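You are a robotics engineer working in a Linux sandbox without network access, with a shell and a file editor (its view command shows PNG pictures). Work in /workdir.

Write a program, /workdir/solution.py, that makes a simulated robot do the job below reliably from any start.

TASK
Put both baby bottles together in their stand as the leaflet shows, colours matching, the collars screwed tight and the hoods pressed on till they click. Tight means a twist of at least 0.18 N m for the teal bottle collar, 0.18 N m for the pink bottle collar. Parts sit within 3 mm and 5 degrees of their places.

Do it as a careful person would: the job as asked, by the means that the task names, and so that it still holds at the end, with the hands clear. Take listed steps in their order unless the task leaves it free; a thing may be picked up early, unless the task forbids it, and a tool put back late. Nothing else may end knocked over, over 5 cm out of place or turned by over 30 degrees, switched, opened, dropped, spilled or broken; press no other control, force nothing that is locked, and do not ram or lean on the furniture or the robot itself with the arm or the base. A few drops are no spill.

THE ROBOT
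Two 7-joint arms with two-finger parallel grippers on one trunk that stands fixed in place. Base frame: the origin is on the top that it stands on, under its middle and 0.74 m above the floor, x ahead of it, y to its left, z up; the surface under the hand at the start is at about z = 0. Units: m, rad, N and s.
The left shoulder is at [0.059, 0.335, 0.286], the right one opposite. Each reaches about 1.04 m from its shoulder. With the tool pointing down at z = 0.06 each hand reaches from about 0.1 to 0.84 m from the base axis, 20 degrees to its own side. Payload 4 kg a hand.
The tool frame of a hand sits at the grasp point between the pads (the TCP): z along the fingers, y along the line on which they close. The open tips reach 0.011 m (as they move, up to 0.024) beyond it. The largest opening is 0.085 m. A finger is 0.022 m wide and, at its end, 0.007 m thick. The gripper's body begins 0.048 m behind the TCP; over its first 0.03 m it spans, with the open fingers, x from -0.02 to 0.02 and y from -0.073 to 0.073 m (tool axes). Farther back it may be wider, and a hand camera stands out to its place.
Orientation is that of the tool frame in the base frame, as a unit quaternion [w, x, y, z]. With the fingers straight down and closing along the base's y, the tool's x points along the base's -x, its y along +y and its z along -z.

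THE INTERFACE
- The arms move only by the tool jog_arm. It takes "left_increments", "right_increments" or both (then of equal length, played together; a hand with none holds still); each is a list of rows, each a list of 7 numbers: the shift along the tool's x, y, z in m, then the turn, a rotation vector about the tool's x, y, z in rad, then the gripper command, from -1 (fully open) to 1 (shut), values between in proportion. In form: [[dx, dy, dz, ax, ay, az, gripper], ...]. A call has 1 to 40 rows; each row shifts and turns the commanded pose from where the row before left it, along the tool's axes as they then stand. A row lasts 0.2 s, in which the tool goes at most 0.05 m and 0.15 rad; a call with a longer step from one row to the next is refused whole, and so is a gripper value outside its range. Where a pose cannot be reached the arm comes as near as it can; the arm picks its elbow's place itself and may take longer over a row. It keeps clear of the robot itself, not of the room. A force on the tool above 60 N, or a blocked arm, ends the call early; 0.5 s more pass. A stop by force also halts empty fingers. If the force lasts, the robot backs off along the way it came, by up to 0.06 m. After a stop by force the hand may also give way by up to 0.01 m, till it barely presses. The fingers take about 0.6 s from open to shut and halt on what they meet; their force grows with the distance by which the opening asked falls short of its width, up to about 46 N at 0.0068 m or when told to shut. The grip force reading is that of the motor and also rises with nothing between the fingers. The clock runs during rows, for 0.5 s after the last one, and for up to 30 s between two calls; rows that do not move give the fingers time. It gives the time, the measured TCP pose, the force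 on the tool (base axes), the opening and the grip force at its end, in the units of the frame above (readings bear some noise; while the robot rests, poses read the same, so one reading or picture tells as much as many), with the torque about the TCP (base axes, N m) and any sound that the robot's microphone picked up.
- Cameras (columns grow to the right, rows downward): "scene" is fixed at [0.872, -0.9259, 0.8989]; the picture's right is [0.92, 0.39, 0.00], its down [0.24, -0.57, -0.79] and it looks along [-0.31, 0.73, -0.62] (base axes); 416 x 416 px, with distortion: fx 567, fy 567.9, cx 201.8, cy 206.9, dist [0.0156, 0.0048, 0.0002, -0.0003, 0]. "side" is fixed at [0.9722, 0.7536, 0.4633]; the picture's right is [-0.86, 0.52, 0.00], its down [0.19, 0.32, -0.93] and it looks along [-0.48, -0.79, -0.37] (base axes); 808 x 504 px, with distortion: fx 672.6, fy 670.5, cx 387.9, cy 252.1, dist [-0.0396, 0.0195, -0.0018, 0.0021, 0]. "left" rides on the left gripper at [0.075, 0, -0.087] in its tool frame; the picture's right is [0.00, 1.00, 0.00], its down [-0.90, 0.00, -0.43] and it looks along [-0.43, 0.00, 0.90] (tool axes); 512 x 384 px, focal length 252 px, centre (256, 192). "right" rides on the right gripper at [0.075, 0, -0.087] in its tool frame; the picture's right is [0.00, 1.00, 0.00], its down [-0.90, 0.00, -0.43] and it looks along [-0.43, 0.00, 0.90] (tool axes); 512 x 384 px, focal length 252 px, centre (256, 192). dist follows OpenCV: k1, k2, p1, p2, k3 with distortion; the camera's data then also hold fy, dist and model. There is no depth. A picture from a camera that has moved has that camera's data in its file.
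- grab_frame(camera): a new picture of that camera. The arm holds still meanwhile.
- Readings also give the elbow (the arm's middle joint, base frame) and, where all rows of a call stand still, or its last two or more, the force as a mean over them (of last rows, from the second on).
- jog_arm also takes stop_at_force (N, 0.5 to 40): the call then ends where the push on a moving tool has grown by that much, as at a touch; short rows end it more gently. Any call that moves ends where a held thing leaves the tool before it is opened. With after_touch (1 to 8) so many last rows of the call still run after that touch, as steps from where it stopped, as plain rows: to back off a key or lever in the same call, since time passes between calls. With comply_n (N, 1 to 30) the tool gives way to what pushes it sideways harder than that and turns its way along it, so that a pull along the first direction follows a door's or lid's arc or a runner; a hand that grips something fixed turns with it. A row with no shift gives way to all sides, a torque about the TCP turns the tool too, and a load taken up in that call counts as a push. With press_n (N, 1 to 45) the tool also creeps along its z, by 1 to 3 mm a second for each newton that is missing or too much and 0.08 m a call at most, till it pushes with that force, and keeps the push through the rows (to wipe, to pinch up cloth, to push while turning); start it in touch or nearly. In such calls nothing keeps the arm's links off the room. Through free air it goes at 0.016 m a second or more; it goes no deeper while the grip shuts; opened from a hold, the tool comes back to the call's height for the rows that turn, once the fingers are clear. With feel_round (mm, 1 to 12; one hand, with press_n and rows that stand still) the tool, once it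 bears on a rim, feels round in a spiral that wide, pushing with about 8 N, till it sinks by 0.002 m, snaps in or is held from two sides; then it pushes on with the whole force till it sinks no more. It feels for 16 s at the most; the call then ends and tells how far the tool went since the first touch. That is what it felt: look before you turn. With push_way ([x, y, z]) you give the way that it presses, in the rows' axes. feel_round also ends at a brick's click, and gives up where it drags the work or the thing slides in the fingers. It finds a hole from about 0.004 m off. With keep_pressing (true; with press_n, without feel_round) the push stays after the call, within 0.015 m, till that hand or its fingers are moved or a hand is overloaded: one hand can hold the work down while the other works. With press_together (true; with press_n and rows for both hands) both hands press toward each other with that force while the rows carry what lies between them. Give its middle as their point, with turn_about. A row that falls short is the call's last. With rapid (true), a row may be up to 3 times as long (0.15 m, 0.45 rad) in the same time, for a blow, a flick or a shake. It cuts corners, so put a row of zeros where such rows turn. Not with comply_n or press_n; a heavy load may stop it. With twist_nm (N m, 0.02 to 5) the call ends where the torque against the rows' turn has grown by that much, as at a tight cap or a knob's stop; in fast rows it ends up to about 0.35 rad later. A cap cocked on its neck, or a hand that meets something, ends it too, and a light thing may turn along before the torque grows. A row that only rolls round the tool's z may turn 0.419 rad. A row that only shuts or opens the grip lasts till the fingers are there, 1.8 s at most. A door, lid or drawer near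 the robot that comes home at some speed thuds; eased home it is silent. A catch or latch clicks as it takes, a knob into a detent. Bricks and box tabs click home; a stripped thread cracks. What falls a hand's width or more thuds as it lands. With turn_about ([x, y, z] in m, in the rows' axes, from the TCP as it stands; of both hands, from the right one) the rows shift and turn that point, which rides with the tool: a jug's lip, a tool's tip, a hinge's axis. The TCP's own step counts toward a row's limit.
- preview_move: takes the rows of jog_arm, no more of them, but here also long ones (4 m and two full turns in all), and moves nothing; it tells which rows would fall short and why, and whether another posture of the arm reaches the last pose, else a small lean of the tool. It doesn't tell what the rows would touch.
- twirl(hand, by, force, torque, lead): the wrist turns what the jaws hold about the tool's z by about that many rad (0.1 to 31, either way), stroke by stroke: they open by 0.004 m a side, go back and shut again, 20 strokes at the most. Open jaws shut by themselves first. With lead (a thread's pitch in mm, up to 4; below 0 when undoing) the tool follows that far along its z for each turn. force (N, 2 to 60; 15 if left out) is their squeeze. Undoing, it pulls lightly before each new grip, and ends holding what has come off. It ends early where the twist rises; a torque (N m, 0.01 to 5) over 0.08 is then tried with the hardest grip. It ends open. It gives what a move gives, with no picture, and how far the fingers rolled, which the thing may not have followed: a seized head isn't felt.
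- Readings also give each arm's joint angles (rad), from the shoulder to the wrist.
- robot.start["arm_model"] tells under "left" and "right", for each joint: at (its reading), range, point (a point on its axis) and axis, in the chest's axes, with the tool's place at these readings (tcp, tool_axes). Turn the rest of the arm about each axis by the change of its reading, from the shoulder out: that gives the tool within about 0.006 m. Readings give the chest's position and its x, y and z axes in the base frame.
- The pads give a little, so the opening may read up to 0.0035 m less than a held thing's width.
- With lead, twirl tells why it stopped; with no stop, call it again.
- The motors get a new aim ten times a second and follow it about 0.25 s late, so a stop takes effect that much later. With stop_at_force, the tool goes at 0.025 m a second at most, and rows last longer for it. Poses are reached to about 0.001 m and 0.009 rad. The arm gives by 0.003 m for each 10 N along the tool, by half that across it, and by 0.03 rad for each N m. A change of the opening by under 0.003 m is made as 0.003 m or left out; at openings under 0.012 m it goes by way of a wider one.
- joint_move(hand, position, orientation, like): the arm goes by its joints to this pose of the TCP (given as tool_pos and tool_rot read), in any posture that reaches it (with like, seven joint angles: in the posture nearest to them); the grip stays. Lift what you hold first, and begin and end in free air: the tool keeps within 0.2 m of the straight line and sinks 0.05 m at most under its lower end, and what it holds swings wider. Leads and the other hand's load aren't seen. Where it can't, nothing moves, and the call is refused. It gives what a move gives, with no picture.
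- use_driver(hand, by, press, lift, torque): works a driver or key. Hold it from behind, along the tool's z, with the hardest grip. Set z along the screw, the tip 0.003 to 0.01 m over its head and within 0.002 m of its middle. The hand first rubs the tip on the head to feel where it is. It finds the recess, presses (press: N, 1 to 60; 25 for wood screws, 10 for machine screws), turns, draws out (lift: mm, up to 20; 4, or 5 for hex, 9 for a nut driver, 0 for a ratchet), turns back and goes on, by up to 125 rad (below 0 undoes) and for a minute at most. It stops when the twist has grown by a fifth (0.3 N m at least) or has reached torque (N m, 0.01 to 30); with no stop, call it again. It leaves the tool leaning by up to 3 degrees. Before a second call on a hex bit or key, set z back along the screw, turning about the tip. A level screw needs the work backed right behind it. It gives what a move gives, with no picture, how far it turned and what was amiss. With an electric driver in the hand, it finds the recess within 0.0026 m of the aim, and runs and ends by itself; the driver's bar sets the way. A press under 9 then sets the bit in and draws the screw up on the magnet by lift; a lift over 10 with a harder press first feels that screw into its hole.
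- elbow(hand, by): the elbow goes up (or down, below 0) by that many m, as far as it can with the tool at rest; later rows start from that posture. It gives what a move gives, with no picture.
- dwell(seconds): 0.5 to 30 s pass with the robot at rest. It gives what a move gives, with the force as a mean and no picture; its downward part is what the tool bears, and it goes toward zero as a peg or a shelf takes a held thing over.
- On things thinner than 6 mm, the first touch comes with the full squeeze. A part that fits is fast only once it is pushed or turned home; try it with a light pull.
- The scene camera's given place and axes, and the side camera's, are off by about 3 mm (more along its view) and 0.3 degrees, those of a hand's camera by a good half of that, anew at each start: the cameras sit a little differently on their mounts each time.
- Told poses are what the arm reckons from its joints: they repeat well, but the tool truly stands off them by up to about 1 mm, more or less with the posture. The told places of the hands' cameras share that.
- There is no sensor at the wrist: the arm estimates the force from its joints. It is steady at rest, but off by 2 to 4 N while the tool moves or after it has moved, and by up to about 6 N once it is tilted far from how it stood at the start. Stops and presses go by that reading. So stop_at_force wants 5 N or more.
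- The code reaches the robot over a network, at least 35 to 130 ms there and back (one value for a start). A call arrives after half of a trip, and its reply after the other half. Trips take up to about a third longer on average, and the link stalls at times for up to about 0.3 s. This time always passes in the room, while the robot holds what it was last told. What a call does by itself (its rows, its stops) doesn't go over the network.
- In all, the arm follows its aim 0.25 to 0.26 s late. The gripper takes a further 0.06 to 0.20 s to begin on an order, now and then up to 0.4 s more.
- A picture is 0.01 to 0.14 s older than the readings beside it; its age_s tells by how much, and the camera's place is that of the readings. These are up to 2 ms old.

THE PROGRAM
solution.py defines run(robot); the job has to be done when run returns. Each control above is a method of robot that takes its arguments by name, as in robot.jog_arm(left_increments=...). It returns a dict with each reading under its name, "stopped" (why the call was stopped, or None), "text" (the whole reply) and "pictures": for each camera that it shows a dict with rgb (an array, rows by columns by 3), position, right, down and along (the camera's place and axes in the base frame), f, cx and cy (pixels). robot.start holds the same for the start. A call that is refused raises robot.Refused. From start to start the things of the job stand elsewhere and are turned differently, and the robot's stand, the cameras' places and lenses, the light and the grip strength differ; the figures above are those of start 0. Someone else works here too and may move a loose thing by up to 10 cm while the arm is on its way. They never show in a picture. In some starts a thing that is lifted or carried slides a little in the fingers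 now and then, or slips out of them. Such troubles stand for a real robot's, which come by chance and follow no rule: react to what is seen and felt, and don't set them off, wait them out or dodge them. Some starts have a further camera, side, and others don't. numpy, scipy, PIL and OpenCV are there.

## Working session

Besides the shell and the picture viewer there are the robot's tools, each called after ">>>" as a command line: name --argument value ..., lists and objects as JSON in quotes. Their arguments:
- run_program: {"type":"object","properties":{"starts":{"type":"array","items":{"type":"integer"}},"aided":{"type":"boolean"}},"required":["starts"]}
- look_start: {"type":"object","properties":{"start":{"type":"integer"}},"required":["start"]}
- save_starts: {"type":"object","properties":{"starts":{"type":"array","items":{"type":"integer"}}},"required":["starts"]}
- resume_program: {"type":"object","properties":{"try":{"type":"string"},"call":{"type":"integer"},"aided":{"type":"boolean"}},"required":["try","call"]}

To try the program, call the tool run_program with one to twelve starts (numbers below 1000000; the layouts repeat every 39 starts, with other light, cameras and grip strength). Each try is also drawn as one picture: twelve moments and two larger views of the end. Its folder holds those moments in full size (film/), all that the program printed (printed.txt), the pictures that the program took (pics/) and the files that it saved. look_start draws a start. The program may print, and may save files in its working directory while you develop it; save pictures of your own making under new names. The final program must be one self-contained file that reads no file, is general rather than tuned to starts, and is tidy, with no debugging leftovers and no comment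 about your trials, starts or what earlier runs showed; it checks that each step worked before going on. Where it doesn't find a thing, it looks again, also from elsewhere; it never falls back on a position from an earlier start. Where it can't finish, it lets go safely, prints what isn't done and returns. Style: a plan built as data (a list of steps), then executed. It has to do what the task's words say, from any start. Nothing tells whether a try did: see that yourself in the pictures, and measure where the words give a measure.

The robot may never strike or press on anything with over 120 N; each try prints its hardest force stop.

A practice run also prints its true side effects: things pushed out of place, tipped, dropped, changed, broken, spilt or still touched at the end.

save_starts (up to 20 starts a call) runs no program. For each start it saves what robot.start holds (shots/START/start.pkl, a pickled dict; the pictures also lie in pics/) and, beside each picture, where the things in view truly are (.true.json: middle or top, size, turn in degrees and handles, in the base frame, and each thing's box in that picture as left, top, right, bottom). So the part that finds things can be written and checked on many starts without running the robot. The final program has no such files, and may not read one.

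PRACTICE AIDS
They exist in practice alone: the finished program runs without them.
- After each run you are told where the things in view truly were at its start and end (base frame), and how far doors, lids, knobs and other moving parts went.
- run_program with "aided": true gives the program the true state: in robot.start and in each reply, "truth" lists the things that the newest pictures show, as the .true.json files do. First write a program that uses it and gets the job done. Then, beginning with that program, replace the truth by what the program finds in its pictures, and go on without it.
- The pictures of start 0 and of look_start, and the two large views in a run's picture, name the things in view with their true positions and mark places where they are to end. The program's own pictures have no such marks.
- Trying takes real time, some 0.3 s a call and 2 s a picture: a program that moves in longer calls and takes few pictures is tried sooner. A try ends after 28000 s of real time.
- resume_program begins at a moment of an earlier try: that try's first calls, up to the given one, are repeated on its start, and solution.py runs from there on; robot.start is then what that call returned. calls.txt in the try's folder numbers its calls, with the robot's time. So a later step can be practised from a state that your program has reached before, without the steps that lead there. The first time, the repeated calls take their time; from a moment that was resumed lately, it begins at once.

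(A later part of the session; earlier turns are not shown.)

>>> run_program --starts '[16,17,18,19,20,21,22,23,24,25,26,27]' --aided true

```text
start 16: the program ran to its end; ended at 13 s after 16 calls; force stops 0; side effects: none; picture: runs/013_start16/film.png
truly, at the start (base frame, m): bottle stand middle [0.57, -0.116, 0.015], turned 23.0 degrees; teal baby bottle middle [0.307, -0.342, 0.026], turned -111.0 degrees; bottle vent middle [0.435, -0.467, 0.063], turned 91.0 degrees; bottle nipple middle [0.522, -0.443, 0.03], turned 10.0 degrees; pink baby bottle middle [0.658, 0.05, 0.058], turned 117.0 degrees; bottle vent middle [0.47, 0.186, 0.063], turned 88.0 degrees; bottle nipple middle [0.409, 0.118, 0.027], turned 96.0 degrees; teal bottle collar middle [0.574, -0.361, 0.02], turned 68.0 degrees; teal bottle hood middle [0.665, -0.354, 0.031], turned -18.0 degrees; pink bottle collar middle [0.536, 0.064, 0.02], turned 23.0 degrees; pink bottle hood middle [0.659, 0.189, 0.034], turned -80.0 degrees; left bottle parts board middle [0.519, -0.416, 0.041], turned 91.0 degrees; baby bottle leaflet middle [0.228, -0.051, 0.133], turned 90.0 degrees; right bottle parts board middle [0.553, 0.133, 0.041], turned 88.0 degrees; orange t-shirt middle [0.333, 0.392, 0.033], its own corners (two of the hem, then the upper outer ends) [[0.388, 0.423, 0.006], [0.377, 0.357, 0.006], [0.352, 0.308, 0.008], [0.305, 0.416, 0.005]], the middle of its top edge [0.333, 0.33, 0.031], 21% lying open; small laundry bin middle [0.345, 0.385, 0.038], turned 90.0 degrees
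truly, at the end (base frame, m): bottle stand middle [0.57, -0.116, 0.015], turned 23.0 degrees; teal baby bottle middle [0.307, -0.342, 0.026], turned -111.0 degrees; bottle vent middle [0.435, -0.467, 0.063], turned 91.0 degrees; bottle nipple middle [0.522, -0.443, 0.03], turned 10.0 degrees; pink baby bottle middle [0.658, 0.05, 0.058], turned 117.0 degrees; bottle vent middle [0.47, 0.186, 0.063], turned 88.0 degrees; bottle nipple middle [0.409, 0.118, 0.027], turned 96.0 degrees; teal bottle collar middle [0.574, -0.361, 0.02], turned 68.0 degrees; teal bottle hood middle [0.665, -0.354, 0.031], turned -18.0 degrees; pink bottle collar middle [0.536, 0.064, 0.02], turned 23.0 degrees; pink bottle hood middle [0.659, 0.189, 0.034], turned -80.0 degrees; orange t-shirt middle [0.333, 0.392, 0.033], its own corners (two of the hem, then the upper outer ends) [[0.388, 0.423, 0.006], [0.377, 0.357, 0.006], [0.352, 0.308, 0.008], [0.305, 0.416, 0.005]], the middle of its top edge [0.333, 0.33, 0.031], 21% lying open; baby bottle leaflet middle [0.228, -0.051, 0.133], turned 90.0 degrees; small laundry bin middle [0.345, 0.385, 0.038], turned 90.0 degrees; right bottle parts board middle [0.553, 0.133, 0.041], turned 88.0 degrees; left bottle parts board middle [0.519, -0.416, 0.041], turned 91.0 degrees

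start 17: the program ran to its end; ended at 13 s after 16 calls; force stops 0; side effects: none; picture: runs/013_start17/film.png
truly, at the start (base frame, m): bottle stand middle [0.506, 0.034, 0.015], turned -22.0 degrees; teal baby bottle middle [0.414, -0.231, 0.058], turned -90.0 degrees; bottle vent middle [0.434, -0.296, 0.063], turned 91.0 degrees; bottle nipple middle [0.44, -0.154, 0.03], turned 36.0 degrees; pink baby bottle middle [0.408, 0.111, 0.026], turned -24.0 degrees; bottle vent middle [0.448, 0.341, 0.063], turned 82.0 degrees; bottle nipple middle [0.518, 0.352, 0.03], turned 171.0 degrees; teal bottle collar middle [0.566, -0.158, 0.02], turned 171.0 degrees; teal bottle hood middle [0.665, -0.304, 0.031], turned -140.0 degrees; pink bottle collar middle [0.518, 0.181, 0.02], turned -70.0 degrees; pink bottle hood middle [0.635, 0.346, 0.034], turned 0.0 degrees; left bottle parts board middle [0.518, -0.244, 0.041], turned 91.0 degrees; right bottle parts board middle [0.526, 0.28, 0.041], turned 82.0 degrees; baby bottle leaflet middle [0.217, 0.034, 0.133], turned 83.0 degrees; small laundry bin middle [0.345, 0.535, 0.038], turned 90.0 degrees; orange t-shirt middle [0.333, 0.542, 0.033], its own corners (two of the hem, then the upper outer ends) [[0.388, 0.573, 0.006], [0.377, 0.507, 0.006], [0.352, 0.458, 0.008], [0.305, 0.566, 0.005]], the middle of its top edge [0.333, 0.48, 0.031], 21% lying open
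truly, at the end (base frame, m): bottle stand middle [0.506, 0.034, 0.015], turned -22.0 degrees; teal baby bottle middle [0.414, -0.231, 0.058], turned -90.0 degrees; bottle vent middle [0.434, -0.296, 0.063], turned 91.0 degrees; bottle nipple middle [0.44, -0.154, 0.03], turned 36.0 degrees; pink baby bottle middle [0.408, 0.111, 0.026], turned -24.0 degrees; bottle vent middle [0.448, 0.341, 0.063], turned 82.0 degrees; bottle nipple middle [0.518, 0.352, 0.03], turned 171.0 degrees; teal bottle collar middle [0.566, -0.158, 0.02], turned 171.0 degrees; teal bottle hood middle [0.665, -0.304, 0.031], turned -140.0 degrees; pink bottle collar middle [0.518, 0.181, 0.02], turned -70.0 degrees; pink bottle hood middle [0.635, 0.346, 0.034], turned 0.0 degrees; baby bottle leaflet middle [0.217, 0.034, 0.133], turned 83.0 degrees; left bottle parts board middle [0.518, -0.244, 0.041], turned 91.0 degrees; right bottle parts board middle [0.526, 0.28, 0.041], turned 82.0 degrees; orange t-shirt middle [0.333, 0.542, 0.033], its own corners (two of the hem, then the upper outer ends) [[0.388, 0.573, 0.006], [0.377, 0.507, 0.006], [0.352, 0.458, 0.008], [0.305, 0.566, 0.005]], the middle of its top edge [0.333, 0.48, 0.031], 21% lying open; small laundry bin middle [0.345, 0.535, 0.038], turned 90.0 degrees

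start 18: the program ran to its end; ended at 12 s after 16 calls; force stops 0; side effects: none; picture: runs/013_start18/film.png
truly, at the start (base frame, m): bottle stand middle [0.49, -0.116, 0.015], turned 56.0 degrees; teal baby bottle middle [0.648, -0.299, 0.058], turned 60.0 degrees; bottle vent middle [0.436, -0.407, 0.063], turned 89.0 degrees; bottle nipple middle [0.552, -0.456, 0.03], turned 87.0 degrees; pink baby bottle middle [0.412, 0.077, 0.058], turned -169.0 degrees; bottle vent middle [0.435, 0.18, 0.063], turned 90.0 degrees; bottle nipple middle [0.495, 0.242, 0.027], turned -75.0 degrees; teal bottle collar middle [0.557, -0.278, 0.02], turned -146.0 degrees; teal bottle hood middle [0.474, -0.298, 0.034], turned 5.0 degrees; pink bottle collar middle [0.529, 0.055, 0.02], turned 175.0 degrees; pink bottle hood middle [0.647, 0.163, 0.034], turned 153.0 degrees; right bottle parts board middle [0.52, 0.13, 0.041], turned 90.0 degrees; left bottle parts board middle [0.522, -0.359, 0.041], turned 89.0 degrees; baby bottle leaflet middle [0.233, -0.039, 0.133], turned 99.0 degrees; orange t-shirt middle [0.333, 0.392, 0.033], its own corners (two of the hem, then the upper outer ends) [[0.388, 0.423, 0.006], [0.377, 0.357, 0.006], [0.352, 0.308, 0.008], [0.305, 0.416, 0.005]], the middle of its top edge [0.333, 0.33, 0.031], 21% lying open; small laundry bin middle [0.345, 0.385, 0.038], turned 90.0 degrees
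truly, at the end (base frame, m): bottle stand middle [0.49, -0.116, 0.015], turned 56.0 degrees; teal baby bottle middle [0.648, -0.299, 0.058], turned 60.0 degrees; bottle vent middle [0.436, -0.407, 0.063], turned 89.0 degrees; bottle nipple middle [0.552, -0.456, 0.03], turned 87.0 degrees; pink baby bottle middle [0.412, 0.077, 0.058], turned -169.0 degrees; bottle vent middle [0.435, 0.18, 0.063], turned 90.0 degrees; bottle nipple middle [0.495, 0.242, 0.027], turned -75.0 degrees; teal bottle collar middle [0.557, -0.278, 0.02], turned -146.0 degrees; teal bottle hood middle [0.474, -0.298, 0.034], turned 5.0 degrees; pink bottle collar middle [0.529, 0.055, 0.02], turned 175.0 degrees; pink bottle hood middle [0.647, 0.163, 0.034], turned 153.0 degrees; orange t-shirt middle [0.333, 0.392, 0.033], its own corners (two of the hem, then the upper outer ends) [[0.388, 0.423, 0.006], [0.377, 0.357, 0.006], [0.352, 0.308, 0.008], [0.305, 0.416, 0.005]], the middle of its top edge [0.333, 0.33, 0.031], 21% lying open; small laundry bin middle [0.345, 0.385, 0.038], turned 90.0 degrees; baby bottle leaflet middle [0.233, -0.039, 0.133], turned 99.0 degrees; right bottle parts board middle [0.52, 0.13, 0.041], turned 90.0 degrees; left bottle parts board middle [0.522, -0.359, 0.041], turned 89.0 degrees

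start 19: the program ran to its end; ended at 13 s after 16 calls; force stops 0; side effects: none; picture: runs/013_start19/film.png
truly, at the start (base frame, m): bottle stand middle [0.444, -0.047, 0.015], turned 120.0 degrees; teal baby bottle middle [0.494, -0.222, 0.058], turned 69.0 degrees; bottle vent middle [0.435, -0.32, 0.063], turned 90.0 degrees; bottle nipple middle [0.536, -0.362, 0.03], turned -4.0 degrees; pink baby bottle middle [0.327, 0.207, 0.026], turned -88.0 degrees; bottle vent middle [0.435, 0.28, 0.063], turned 90.0 degrees; bottle nipple middle [0.635, 0.186, 0.03], turned 51.0 degrees; teal bottle collar middle [0.655, -0.179, 0.016], turned 14.0 degrees; teal bottle hood middle [0.624, -0.324, 0.034], turned -130.0 degrees; pink bottle collar middle [0.495, 0.137, 0.02], turned 141.0 degrees; pink bottle hood middle [0.66, 0.34, 0.03], turned -134.0 degrees; right bottle parts board middle [0.52, 0.23, 0.041], turned 90.0 degrees; left bottle parts board middle [0.52, -0.27, 0.041], turned 90.0 degrees; baby bottle leaflet middle [0.22, -0.05, 0.133], turned 96.0 degrees; small laundry bin middle [0.345, 0.485, 0.038], turned 90.0 degrees; orange t-shirt middle [0.333, 0.492, 0.033], its own corners (two of the hem, then the upper outer ends) [[0.388, 0.523, 0.006], [0.377, 0.457, 0.006], [0.352, 0.408, 0.008], [0.305, 0.516, 0.005]], the middle of its top edge [0.333, 0.43, 0.031], 21% lying open
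truly, at the end (base frame, m): bottle stand middle [0.444, -0.047, 0.015], turned 120.0 degrees; teal baby bottle middle [0.494, -0.222, 0.058], turned 69.0 degrees; bottle vent middle [0.435, -0.32, 0.063], turned 90.0 degrees; bottle nipple middle [0.536, -0.362, 0.03], turned -4.0 degrees; pink baby bottle middle [0.327, 0.207, 0.026], turned -88.0 degrees; bottle vent middle [0.435, 0.28, 0.063], turned 90.0 degrees; bottle nipple middle [0.635, 0.186, 0.03], turned 51.0 degrees; teal bottle collar middle [0.655, -0.179, 0.016], turned 14.0 degrees; teal bottle hood middle [0.624, -0.324, 0.034], turned -130.0 degrees; pink bottle collar middle [0.495, 0.137, 0.02], turned 141.0 degrees; pink bottle hood middle [0.66, 0.34, 0.03], turned -134.0 degrees; left bottle parts board middle [0.52, -0.27, 0.041], turned 90.0 degrees; right bottle parts board middle [0.52, 0.23, 0.041], turned 90.0 degrees; baby bottle leaflet middle [0.22, -0.05, 0.133], turned 96.0 degrees; orange t-shirt middle [0.333, 0.492, 0.033], its own corners (two of the hem, then the upper outer ends) [[0.388, 0.523, 0.006], [0.377, 0.457, 0.006], [0.352, 0.408, 0.008], [0.305, 0.516, 0.005]], the middle of its top edge [0.333, 0.43, 0.031], 21% lying open; small laundry bin middle [0.345, 0.485, 0.038], turned 90.0 degrees

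start 20: the program ran to its end; ended at 14 s after 16 calls; force stops 0; side effects: none; picture: runs/013_start20/film.png
truly, at the start (base frame, m): bottle stand middle [0.495, -0.037, 0.015], turned -36.0 degrees; teal baby bottle middle [0.542, -0.374, 0.058], turned -179.0 degrees; bottle vent middle [0.452, -0.382, 0.063], turned 104.0 degrees; bottle nipple middle [0.643, -0.319, 0.03], turned 62.0 degrees; pink baby bottle middle [0.445, 0.185, 0.058], turned 90.0 degrees; bottle vent middle [0.435, 0.28, 0.063], turned 90.0 degrees; bottle nipple middle [0.545, 0.261, 0.03], turned 41.0 degrees; teal bottle collar middle [0.486, -0.283, 0.02], turned 92.0 degrees; teal bottle hood middle [0.615, -0.241, 0.034], turned 166.0 degrees; pink bottle collar middle [0.556, 0.151, 0.02], turned -123.0 degrees; pink bottle hood middle [0.666, 0.305, 0.031], turned -33.0 degrees; right bottle parts board middle [0.52, 0.23, 0.041], turned 90.0 degrees; left bottle parts board middle [0.522, -0.313, 0.041], turned 104.0 degrees; small laundry bin middle [0.345, 0.485, 0.038], turned 90.0 degrees; orange t-shirt middle [0.333, 0.492, 0.033], its own corners (two of the hem, then the upper outer ends) [[0.388, 0.523, 0.006], [0.377, 0.457, 0.006], [0.352, 0.408, 0.008], [0.305, 0.516, 0.005]], the middle of its top edge [0.333, 0.43, 0.031], 21% lying open; baby bottle leaflet middle [0.249, 0.011, 0.133], turned 89.0 degrees
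truly, at the end (base frame, m): bottle stand middle [0.495, -0.037, 0.015], turned -36.0 degrees; teal baby bottle middle [0.542, -0.374, 0.058], turned -179.0 degrees; bottle vent middle [0.452, -0.382, 0.063], turned 104.0 degrees; bottle nipple middle [0.643, -0.319, 0.03], turned 62.0 degrees; pink baby bottle middle [0.445, 0.185, 0.058], turned 90.0 degrees; bottle vent middle [0.435, 0.28, 0.063], turned 90.0 degrees; bottle nipple middle [0.545, 0.261, 0.03], turned 41.0 degrees; teal bottle collar middle [0.486, -0.283, 0.02], turned 92.0 degrees; teal bottle hood middle [0.615, -0.241, 0.034], turned 166.0 degrees; pink bottle collar middle [0.556, 0.151, 0.02], turned -123.0 degrees; pink bottle hood middle [0.666, 0.305, 0.031], turned -33.0 degrees; baby bottle leaflet middle [0.249, 0.011, 0.133], turned 89.0 degrees; right bottle parts board middle [0.52, 0.23, 0.041], turned 90.0 degrees; left bottle parts board middle [0.522, -0.313, 0.041], turned 104.0 degrees; orange t-shirt middle [0.333, 0.492, 0.033], its own corners (two of the hem, then the upper outer ends) [[0.388, 0.523, 0.006], [0.377, 0.457, 0.006], [0.352, 0.408, 0.008], [0.305, 0.516, 0.005]], the middle of its top edge [0.333, 0.43, 0.031], 21% lying open; small laundry bin middle [0.345, 0.485, 0.038], turned 90.0 degrees

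start 21: the program ran to its end; ended at 13 s after 16 calls; force stops 0; side effects: none; picture: runs/013_start21/film.png
truly, at the start (base frame, m): bottle stand middle [0.555, -0.031, 0.015], turned 153.0 degrees; teal baby bottle middle [0.314, -0.211, 0.026], turned -81.0 degrees; bottle vent middle [0.435, -0.32, 0.063], turned 90.0 degrees; bottle nipple middle [0.662, -0.284, 0.027], turned 161.0 degrees; pink baby bottle middle [0.511, 0.134, 0.058], turned -114.0 degrees; bottle vent middle [0.442, 0.233, 0.063], turned 102.0 degrees; bottle nipple middle [0.639, 0.168, 0.03], turned 18.0 degrees; teal bottle collar middle [0.611, -0.2, 0.02], turned -24.0 degrees; teal bottle hood middle [0.61, -0.383, 0.031], turned -106.0 degrees; pink bottle collar middle [0.54, 0.231, 0.02], turned -80.0 degrees; pink bottle hood middle [0.636, 0.29, 0.034], turned 97.0 degrees; right bottle parts board middle [0.536, 0.202, 0.041], turned 102.0 degrees; left bottle parts board middle [0.52, -0.27, 0.041], turned 90.0 degrees; baby bottle leaflet middle [0.202, -0.027, 0.133], turned 79.0 degrees; small laundry bin middle [0.345, 0.485, 0.038], turned 90.0 degrees; orange t-shirt middle [0.333, 0.492, 0.033], its own corners (two of the hem, then the upper outer ends) [[0.388, 0.523, 0.006], [0.377, 0.457, 0.006], [0.352, 0.408, 0.008], [0.305, 0.516, 0.005]], the middle of its top edge [0.333, 0.43, 0.031], 21% lying open
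truly, at the end (base frame, m): bottle stand middle [0.555, -0.031, 0.015], turned 153.0 degrees; teal baby bottle middle [0.314, -0.211, 0.026], turned -81.0 degrees; bottle vent middle [0.435, -0.32, 0.063], turned 90.0 degrees; bottle nipple middle [0.662, -0.284, 0.027], turned 161.0 degrees; pink baby bottle middle [0.511, 0.134, 0.058], turned -114.0 degrees; bottle vent middle [0.442, 0.233, 0.063], turned 102.0 degrees; bottle nipple middle [0.639, 0.168, 0.03], turned 18.0 degrees; teal bottle collar middle [0.611, -0.2, 0.02], turned -24.0 degrees; teal bottle hood middle [0.61, -0.383, 0.031], turned -106.0 degrees; pink bottle collar middle [0.54, 0.231, 0.02], turned -80.0 degrees; pink bottle hood middle [0.636, 0.29, 0.034], turned 97.0 degrees; left bottle parts board middle [0.52, -0.27, 0.041], turned 90.0 degrees; right bottle parts board middle [0.536, 0.202, 0.041], turned 102.0 degrees; baby bottle leaflet middle [0.202, -0.027, 0.133], turned 79.0 degrees; orange t-shirt middle [0.333, 0.492, 0.033], its own corners (two of the hem, then the upper outer ends) [[0.388, 0.523, 0.006], [0.377, 0.457, 0.006], [0.352, 0.408, 0.008], [0.305, 0.516, 0.005]], the middle of its top edge [0.333, 0.43, 0.031], 21% lying open; small laundry bin middle [0.345, 0.485, 0.038], turned 90.0 degrees

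start 22: the program ran to its end; ended at 13 s after 16 calls; force stops 0; side effects: none; picture: runs/013_start22/film.png
truly, at the start (base frame, m): bottle stand middle [0.504, -0.007, 0.015], turned 159.0 degrees; teal baby bottle middle [0.431, -0.172, 0.058], turned -117.0 degrees; bottle vent middle [0.448, -0.321, 0.063], turned 82.0 degrees; bottle nipple middle [0.419, -0.38, 0.027], turned -90.0 degrees; pink baby bottle middle [0.351, 0.088, 0.026], turned -8.0 degrees; bottle vent middle [0.435, 0.28, 0.063], turned 90.0 degrees; bottle nipple middle [0.576, 0.28, 0.03], turned -4.0 degrees; teal bottle collar middle [0.628, -0.19, 0.018], turned -55.0 degrees; teal bottle hood middle [0.51, -0.234, 0.034], turned 169.0 degrees; pink bottle collar middle [0.657, 0.296, 0.018], turned -133.0 degrees; pink bottle hood middle [0.638, 0.142, 0.032], turned -30.0 degrees; left bottle parts board middle [0.539, -0.283, 0.041], turned 82.0 degrees; right bottle parts board middle [0.52, 0.23, 0.041], turned 90.0 degrees; baby bottle leaflet middle [0.232, 0.042, 0.133], turned 89.0 degrees; small laundry bin middle [0.345, 0.485, 0.038], turned 90.0 degrees; orange t-shirt middle [0.333, 0.492, 0.033], its own corners (two of the hem, then the upper outer ends) [[0.388, 0.523, 0.006], [0.377, 0.457, 0.006], [0.352, 0.408, 0.008], [0.305, 0.516, 0.005]], the middle of its top edge [0.333, 0.43, 0.031], 21% lying open
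truly, at the end (base frame, m): bottle stand middle [0.504, -0.007, 0.015], turned 159.0 degrees; teal baby bottle middle [0.431, -0.172, 0.058], turned -117.0 degrees; bottle vent middle [0.448, -0.321, 0.063], turned 82.0 degrees; bottle nipple middle [0.419, -0.38, 0.027], turned -90.0 degrees; pink baby bottle middle [0.351, 0.088, 0.026], turned -8.0 degrees; bottle vent middle [0.435, 0.28, 0.063], turned 90.0 degrees; bottle nipple middle [0.576, 0.28, 0.03], turned -4.0 degrees; teal bottle collar middle [0.628, -0.19, 0.018], turned -55.0 degrees; teal bottle hood middle [0.51, -0.234, 0.034], turned 169.0 degrees; pink bottle collar middle [0.657, 0.296, 0.018], turned -133.0 degrees; pink bottle hood middle [0.638, 0.142, 0.032], turned -30.0 degrees; baby bottle leaflet middle [0.232, 0.042, 0.133], turned 89.0 degrees; right bottle parts board middle [0.52, 0.23, 0.041], turned 90.0 degrees; left bottle parts board middle [0.539, -0.283, 0.041], turned 82.0 degrees; orange t-shirt middle [0.333, 0.492, 0.033], its own corners (two of the hem, then the upper outer ends) [[0.388, 0.523, 0.006], [0.377, 0.457, 0.006], [0.352, 0.408, 0.008], [0.305, 0.516, 0.005]], the middle of its top edge [0.333, 0.43, 0.031], 21% lying open; small laundry bin middle [0.345, 0.485, 0.038], turned 90.0 degrees

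start 23: the program ran to its end; ended at 14 s after 16 calls; force stops 0; side effects: none; picture: runs/013_start23/film.png
truly, at the start (base frame, m): bottle stand middle [0.55, -0.005, 0.015], turned 177.0 degrees; teal baby bottle middle [0.507, -0.272, 0.058], turned 149.0 degrees; bottle vent middle [0.426, -0.288, 0.063], turned 83.0 degrees; bottle nipple middle [0.569, -0.162, 0.03], turned -158.0 degrees; pink baby bottle middle [0.415, 0.054, 0.026], turned -171.0 degrees; bottle vent middle [0.403, 0.27, 0.063], turned 95.0 degrees; bottle nipple middle [0.506, 0.117, 0.027], turned 92.0 degrees; teal bottle collar middle [0.643, -0.185, 0.02], turned -118.0 degrees; teal bottle hood middle [0.587, -0.346, 0.034], turned -102.0 degrees; pink bottle collar middle [0.578, 0.248, 0.02], turned -8.0 degrees; pink bottle hood middle [0.638, 0.16, 0.031], turned 128.0 degrees; right bottle parts board middle [0.492, 0.227, 0.041], turned 95.0 degrees; left bottle parts board middle [0.516, -0.248, 0.041], turned 83.0 degrees; baby bottle leaflet middle [0.204, 0.003, 0.133], turned 96.0 degrees; small laundry bin middle [0.345, 0.485, 0.038], turned 90.0 degrees; orange t-shirt middle [0.333, 0.492, 0.033], its own corners (two of the hem, then the upper outer ends) [[0.388, 0.523, 0.006], [0.377, 0.457, 0.006], [0.352, 0.408, 0.008], [0.305, 0.516, 0.005]], the middle of its top edge [0.333, 0.43, 0.031], 21% lying open
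truly, at the end (base frame, m): bottle stand middle [0.55, -0.005, 0.015], turned 177.0 degrees; teal baby bottle middle [0.507, -0.272, 0.058], turned 149.0 degrees; bottle vent middle [0.426, -0.288, 0.063], turned 83.0 degrees; bottle nipple middle [0.569, -0.162, 0.03], turned -158.0 degrees; pink baby bottle middle [0.415, 0.054, 0.026], turned -171.0 degrees; bottle vent middle [0.403, 0.27, 0.063], turned 95.0 degrees; bottle nipple middle [0.506, 0.117, 0.027], turned 92.0 degrees; teal bottle collar middle [0.643, -0.185, 0.02], turned -118.0 degrees; teal bottle hood middle [0.587, -0.346, 0.034], turned -102.0 degrees; pink bottle collar middle [0.578, 0.248, 0.02], turned -8.0 degrees; pink bottle hood middle [0.638, 0.16, 0.031], turned 128.0 degrees; right bottle parts board middle [0.492, 0.227, 0.041], turned 95.0 degrees; left bottle parts board middle [0.516, -0.248, 0.041], turned 83.0 degrees; baby bottle leaflet middle [0.204, 0.003, 0.133], turned 96.0 degrees; orange t-shirt middle [0.333, 0.492, 0.033], its own corners (two of the hem, then the upper outer ends) [[0.388, 0.523, 0.006], [0.377, 0.457, 0.006], [0.352, 0.408, 0.008], [0.305, 0.516, 0.005]], the middle of its top edge [0.333, 0.43, 0.031], 21% lying open; small laundry bin middle [0.345, 0.485, 0.038], turned 90.0 degrees

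start 24: the program ran to its end; ended at 13 s after 16 calls; force stops 0; side effects: none; picture: runs/013_start24/film.png
truly, at the start (base frame, m): bottle stand middle [0.513, -0.054, 0.015], turned 172.0 degrees; teal baby bottle middle [0.535, -0.352, 0.058], turned -2.0 degrees; bottle vent middle [0.433, -0.364, 0.063], turned 88.0 degrees; bottle nipple middle [0.665, -0.251, 0.026], turned 73.0 degrees; pink baby bottle middle [0.502, 0.073, 0.058], turned -27.0 degrees; bottle vent middle [0.425, 0.207, 0.063], turned 96.0 degrees; bottle nipple middle [0.468, 0.141, 0.03], turned -83.0 degrees; teal bottle collar middle [0.423, -0.208, 0.018], turned -3.0 degrees; teal bottle hood middle [0.635, -0.409, 0.032], turned 28.0 degrees; pink bottle collar middle [0.623, 0.09, 0.02], turned 60.0 degrees; pink bottle hood middle [0.513, 0.221, 0.034], turned -137.0 degrees; right bottle parts board middle [0.514, 0.166, 0.041], turned 96.0 degrees; baby bottle leaflet middle [0.215, -0.026, 0.133], turned 89.0 degrees; left bottle parts board middle [0.519, -0.316, 0.041], turned 88.0 degrees; small laundry bin middle [0.345, 0.435, 0.038], turned 90.0 degrees; orange t-shirt middle [0.333, 0.442, 0.033], its own corners (two of the hem, then the upper outer ends) [[0.388, 0.473, 0.006], [0.377, 0.407, 0.006], [0.352, 0.358, 0.008], [0.305, 0.466, 0.005]], the middle of its top edge [0.333, 0.38, 0.031], 21% lying open
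truly, at the end (base frame, m): bottle stand middle [0.513, -0.054, 0.015], turned 172.0 degrees; teal baby bottle middle [0.535, -0.352, 0.058], turned -2.0 degrees; bottle vent middle [0.433, -0.364, 0.063], turned 88.0 degrees; bottle nipple middle [0.665, -0.251, 0.026], turned 73.0 degrees; pink baby bottle middle [0.502, 0.073, 0.058], turned -27.0 degrees; bottle vent middle [0.425, 0.207, 0.063], turned 96.0 degrees; bottle nipple middle [0.468, 0.141, 0.03], turned -83.0 degrees; teal bottle collar middle [0.423, -0.208, 0.018], turned -3.0 degrees; teal bottle hood middle [0.635, -0.409, 0.032], turned 28.0 degrees; pink bottle collar middle [0.623, 0.09, 0.02], turned 60.0 degrees; pink bottle hood middle [0.513, 0.221, 0.034], turned -137.0 degrees; right bottle parts board middle [0.514, 0.166, 0.041], turned 96.0 degrees; left bottle parts board middle [0.519, -0.316, 0.041], turned 88.0 degrees; baby bottle leaflet middle [0.215, -0.026, 0.133], turned 89.0 degrees; orange t-shirt middle [0.333, 0.442, 0.033], its own corners (two of the hem, then the upper outer ends) [[0.388, 0.473, 0.006], [0.377, 0.407, 0.006], [0.352, 0.358, 0.008], [0.305, 0.466, 0.005]], the middle of its top edge [0.333, 0.38, 0.031], 21% lying open; small laundry bin middle [0.345, 0.435, 0.038], turned 90.0 degrees

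start 25: the program ran to its end; ended at 14 s after 16 calls; force stops 0; side effects: none; picture: runs/013_start25/film.png
truly, at the start (base frame, m): bottle stand middle [0.528, -0.059, 0.015], turned -1.0 degrees; teal baby bottle middle [0.602, -0.182, 0.058], turned -165.0 degrees; bottle vent middle [0.45, -0.332, 0.063], turned 98.0 degrees; bottle nipple middle [0.535, -0.362, 0.03], turned 104.0 degrees; pink baby bottle middle [0.449, 0.182, 0.058], turned 75.0 degrees; bottle vent middle [0.463, 0.277, 0.063], turned 75.0 degrees; bottle nipple middle [0.566, 0.313, 0.027], turned -83.0 degrees; teal bottle collar middle [0.62, -0.292, 0.02], turned -72.0 degrees; teal bottle hood middle [0.425, -0.199, 0.034], turned 49.0 degrees; pink bottle collar middle [0.591, 0.146, 0.02], turned 157.0 degrees; pink bottle hood middle [0.622, 0.215, 0.034], turned 75.0 degrees; right bottle parts board middle [0.533, 0.207, 0.041], turned 75.0 degrees; left bottle parts board middle [0.527, -0.27, 0.041], turned 98.0 degrees; baby bottle leaflet middle [0.232, 0.001, 0.133], turned 92.0 degrees; small laundry bin middle [0.345, 0.485, 0.038], turned 90.0 degrees; orange t-shirt middle [0.333, 0.492, 0.033], its own corners (two of the hem, then the upper outer ends) [[0.388, 0.523, 0.006], [0.377, 0.457, 0.006], [0.352, 0.408, 0.008], [0.305, 0.516, 0.005]], the middle of its top edge [0.333, 0.43, 0.031], 21% lying open
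truly, at the end (base frame, m): bottle stand middle [0.528, -0.059, 0.015], turned -1.0 degrees; teal baby bottle middle [0.602, -0.182, 0.058], turned -165.0 degrees; bottle vent middle [0.45, -0.332, 0.063], turned 98.0 degrees; bottle nipple middle [0.535, -0.362, 0.03], turned 104.0 degrees; pink baby bottle middle [0.449, 0.182, 0.058], turned 75.0 degrees; bottle vent middle [0.463, 0.277, 0.063], turned 75.0 degrees; bottle nipple middle [0.566, 0.313, 0.027], turned -83.0 degrees; teal bottle collar middle [0.62, -0.292, 0.02], turned -72.0 degrees; teal bottle hood middle [0.425, -0.199, 0.034], turned 49.0 degrees; pink bottle collar middle [0.591, 0.146, 0.02], turned 157.0 degrees; pink bottle hood middle [0.622, 0.215, 0.034], turned 75.0 degrees; baby bottle leaflet middle [0.232, 0.001, 0.133], turned 92.0 degrees; left bottle parts board middle [0.527, -0.27, 0.041], turned 98.0 degrees; right bottle parts board middle [0.533, 0.207, 0.041], turned 75.0 degrees; orange t-shirt middle [0.333, 0.492, 0.033], its own corners (two of the hem, then the upper outer ends) [[0.388, 0.523, 0.006], [0.377, 0.457, 0.006], [0.352, 0.408, 0.008], [0.305, 0.516, 0.005]], the middle of its top edge [0.333, 0.43, 0.031], 21% lying open; small laundry bin middle [0.345, 0.485, 0.038], turned 90.0 degrees

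start 26: the program ran to its end; ended at 13 s after 16 calls; force stops 0; side effects: none; picture: runs/013_start26/film.png
truly, at the start (base frame, m): bottle stand middle [0.515, -0.029, 0.015], turned 126.0 degrees; teal baby bottle middle [0.419, -0.196, 0.058], turned 2.0 degrees; bottle vent middle [0.437, -0.333, 0.063], turned 96.0 degrees; bottle nipple middle [0.53, -0.361, 0.03], turned -147.0 degrees; pink baby bottle middle [0.427, 0.188, 0.058], turned -145.0 degrees; bottle vent middle [0.435, 0.28, 0.063], turned 90.0 degrees; bottle nipple middle [0.609, 0.342, 0.027], turned 178.0 degrees; teal bottle collar middle [0.516, -0.261, 0.02], turned 112.0 degrees; teal bottle hood middle [0.636, -0.307, 0.034], turned -4.0 degrees; pink bottle collar middle [0.512, 0.317, 0.02], turned -82.0 degrees; pink bottle hood middle [0.529, 0.136, 0.034], turned -175.0 degrees; right bottle parts board middle [0.52, 0.23, 0.041], turned 90.0 degrees; baby bottle leaflet middle [0.203, -0.032, 0.133], turned 80.0 degrees; left bottle parts board middle [0.517, -0.275, 0.041], turned 96.0 degrees
truly, at the end (base frame, m): bottle stand middle [0.515, -0.029, 0.015], turned 126.0 degrees; teal baby bottle middle [0.419, -0.196, 0.058], turned 2.0 degrees; bottle vent middle [0.437, -0.333, 0.063], turned 96.0 degrees; bottle nipple middle [0.53, -0.361, 0.03], turned -147.0 degrees; pink baby bottle middle [0.427, 0.188, 0.058], turned -145.0 degrees; bottle vent middle [0.435, 0.28, 0.063], turned 90.0 degrees; bottle nipple middle [0.609, 0.342, 0.027], turned 178.0 degrees; teal bottle collar middle [0.516, -0.261, 0.02], turned 112.0 degrees; teal bottle hood middle [0.636, -0.307, 0.034], turned -4.0 degrees; pink bottle collar middle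 [0.512, 0.317, 0.02], turned -82.0 degrees; pink bottle hood middle [0.529, 0.136, 0.034], turned -175.0 degrees; left bottle parts board middle [0.517, -0.275, 0.041], turned 96.0 degrees; right bottle parts board middle [0.52, 0.23, 0.041], turned 90.0 degrees; baby bottle leaflet middle [0.203, -0.032, 0.133], turned 80.0 degrees; orange t-shirt middle [0.333, 0.492, 0.033], its own corners (two of the hem, then the upper outer ends) [[0.388, 0.523, 0.006], [0.377, 0.457, 0.006], [0.352, 0.408, 0.008], [0.305, 0.516, 0.005]], the middle of its top edge [0.333, 0.43, 0.031], 21% lying open; small laundry bin middle [0.345, 0.485, 0.038], turned 90.0 degrees

start 27: the program ran to its end; ended at 14 s after 16 calls; force stops 0; side effects: none; picture: runs/013_start27/film.png
truly, at the start (base frame, m): bottle stand middle [0.432, 0.07, 0.015], turned -112.0 degrees; teal baby bottle middle [0.613, -0.159, 0.058], turned -115.0 degrees; bottle vent middle [0.43, -0.278, 0.063], turned 91.0 degrees; bottle nipple middle [0.484, -0.197, 0.03], turned 171.0 degrees; pink baby bottle middle [0.58, 0.417, 0.058], turned 50.0 degrees; bottle vent middle [0.435, 0.38, 0.063], turned 90.0 degrees; bottle nipple middle [0.497, 0.419, 0.03], turned 18.0 degrees; teal bottle collar middle [0.398, -0.186, 0.02], turned 37.0 degrees; teal bottle hood middle [0.599, -0.256, 0.034], turned 91.0 degrees; pink bottle collar middle [0.659, 0.286, 0.017], turned 0.0 degrees; pink bottle hood middle [0.533, 0.249, 0.034], turned 130.0 degrees; right bottle parts board middle [0.52, 0.33, 0.041], turned 90.0 degrees; left bottle parts board middle [0.514, -0.227, 0.041], turned 91.0 degrees; baby bottle leaflet middle [0.224, 0.026, 0.133], turned 88.0 degrees;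 small laundry bin middle [0.345, 0.585, 0.038], turned 90.0 degrees; orange t-shirt middle [0.333, 0.592, 0.033], its own corners (two of the hem, then the upper outer ends) [[0.388, 0.623, 0.006], [0.377, 0.557, 0.006], [0.352, 0.508, 0.008], [0.305, 0.616, 0.005]], the middle of its top edge [0.333, 0.53, 0.031], 21% lying open
truly, at the end (base frame, m): bottle stand middle [0.432, 0.07, 0.015], turned -112.0 degrees; teal baby bottle middle [0.613, -0.159, 0.058], turned -115.0 degrees; bottle vent middle [0.43, -0.278, 0.063], turned 91.0 degrees; bottle nipple middle [0.484, -0.197, 0.03], turned 171.0 degrees; pink baby bottle middle [0.58, 0.417, 0.058], turned 50.0 degrees; bottle vent middle [0.435, 0.38, 0.063], turned 90.0 degrees; bottle nipple middle [0.497, 0.419, 0.03], turned 18.0 degrees; teal bottle collar middle [0.398, -0.186, 0.02], turned 37.0 degrees; teal bottle hood middle [0.599, -0.256, 0.034], turned 91.0 degrees; pink bottle collar middle [0.659, 0.286, 0.017], turned 0.0 degrees; pink bottle hood middle [0.533, 0.249, 0.034], turned 130.0 degrees; baby bottle leaflet middle [0.224, 0.026, 0.133], turned 88.0 degrees; left bottle parts board middle [0.514, -0.227, 0.041], turned 91.0 degrees; right bottle parts board middle [0.52, 0.33, 0.041], turned 90.0 degrees
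```

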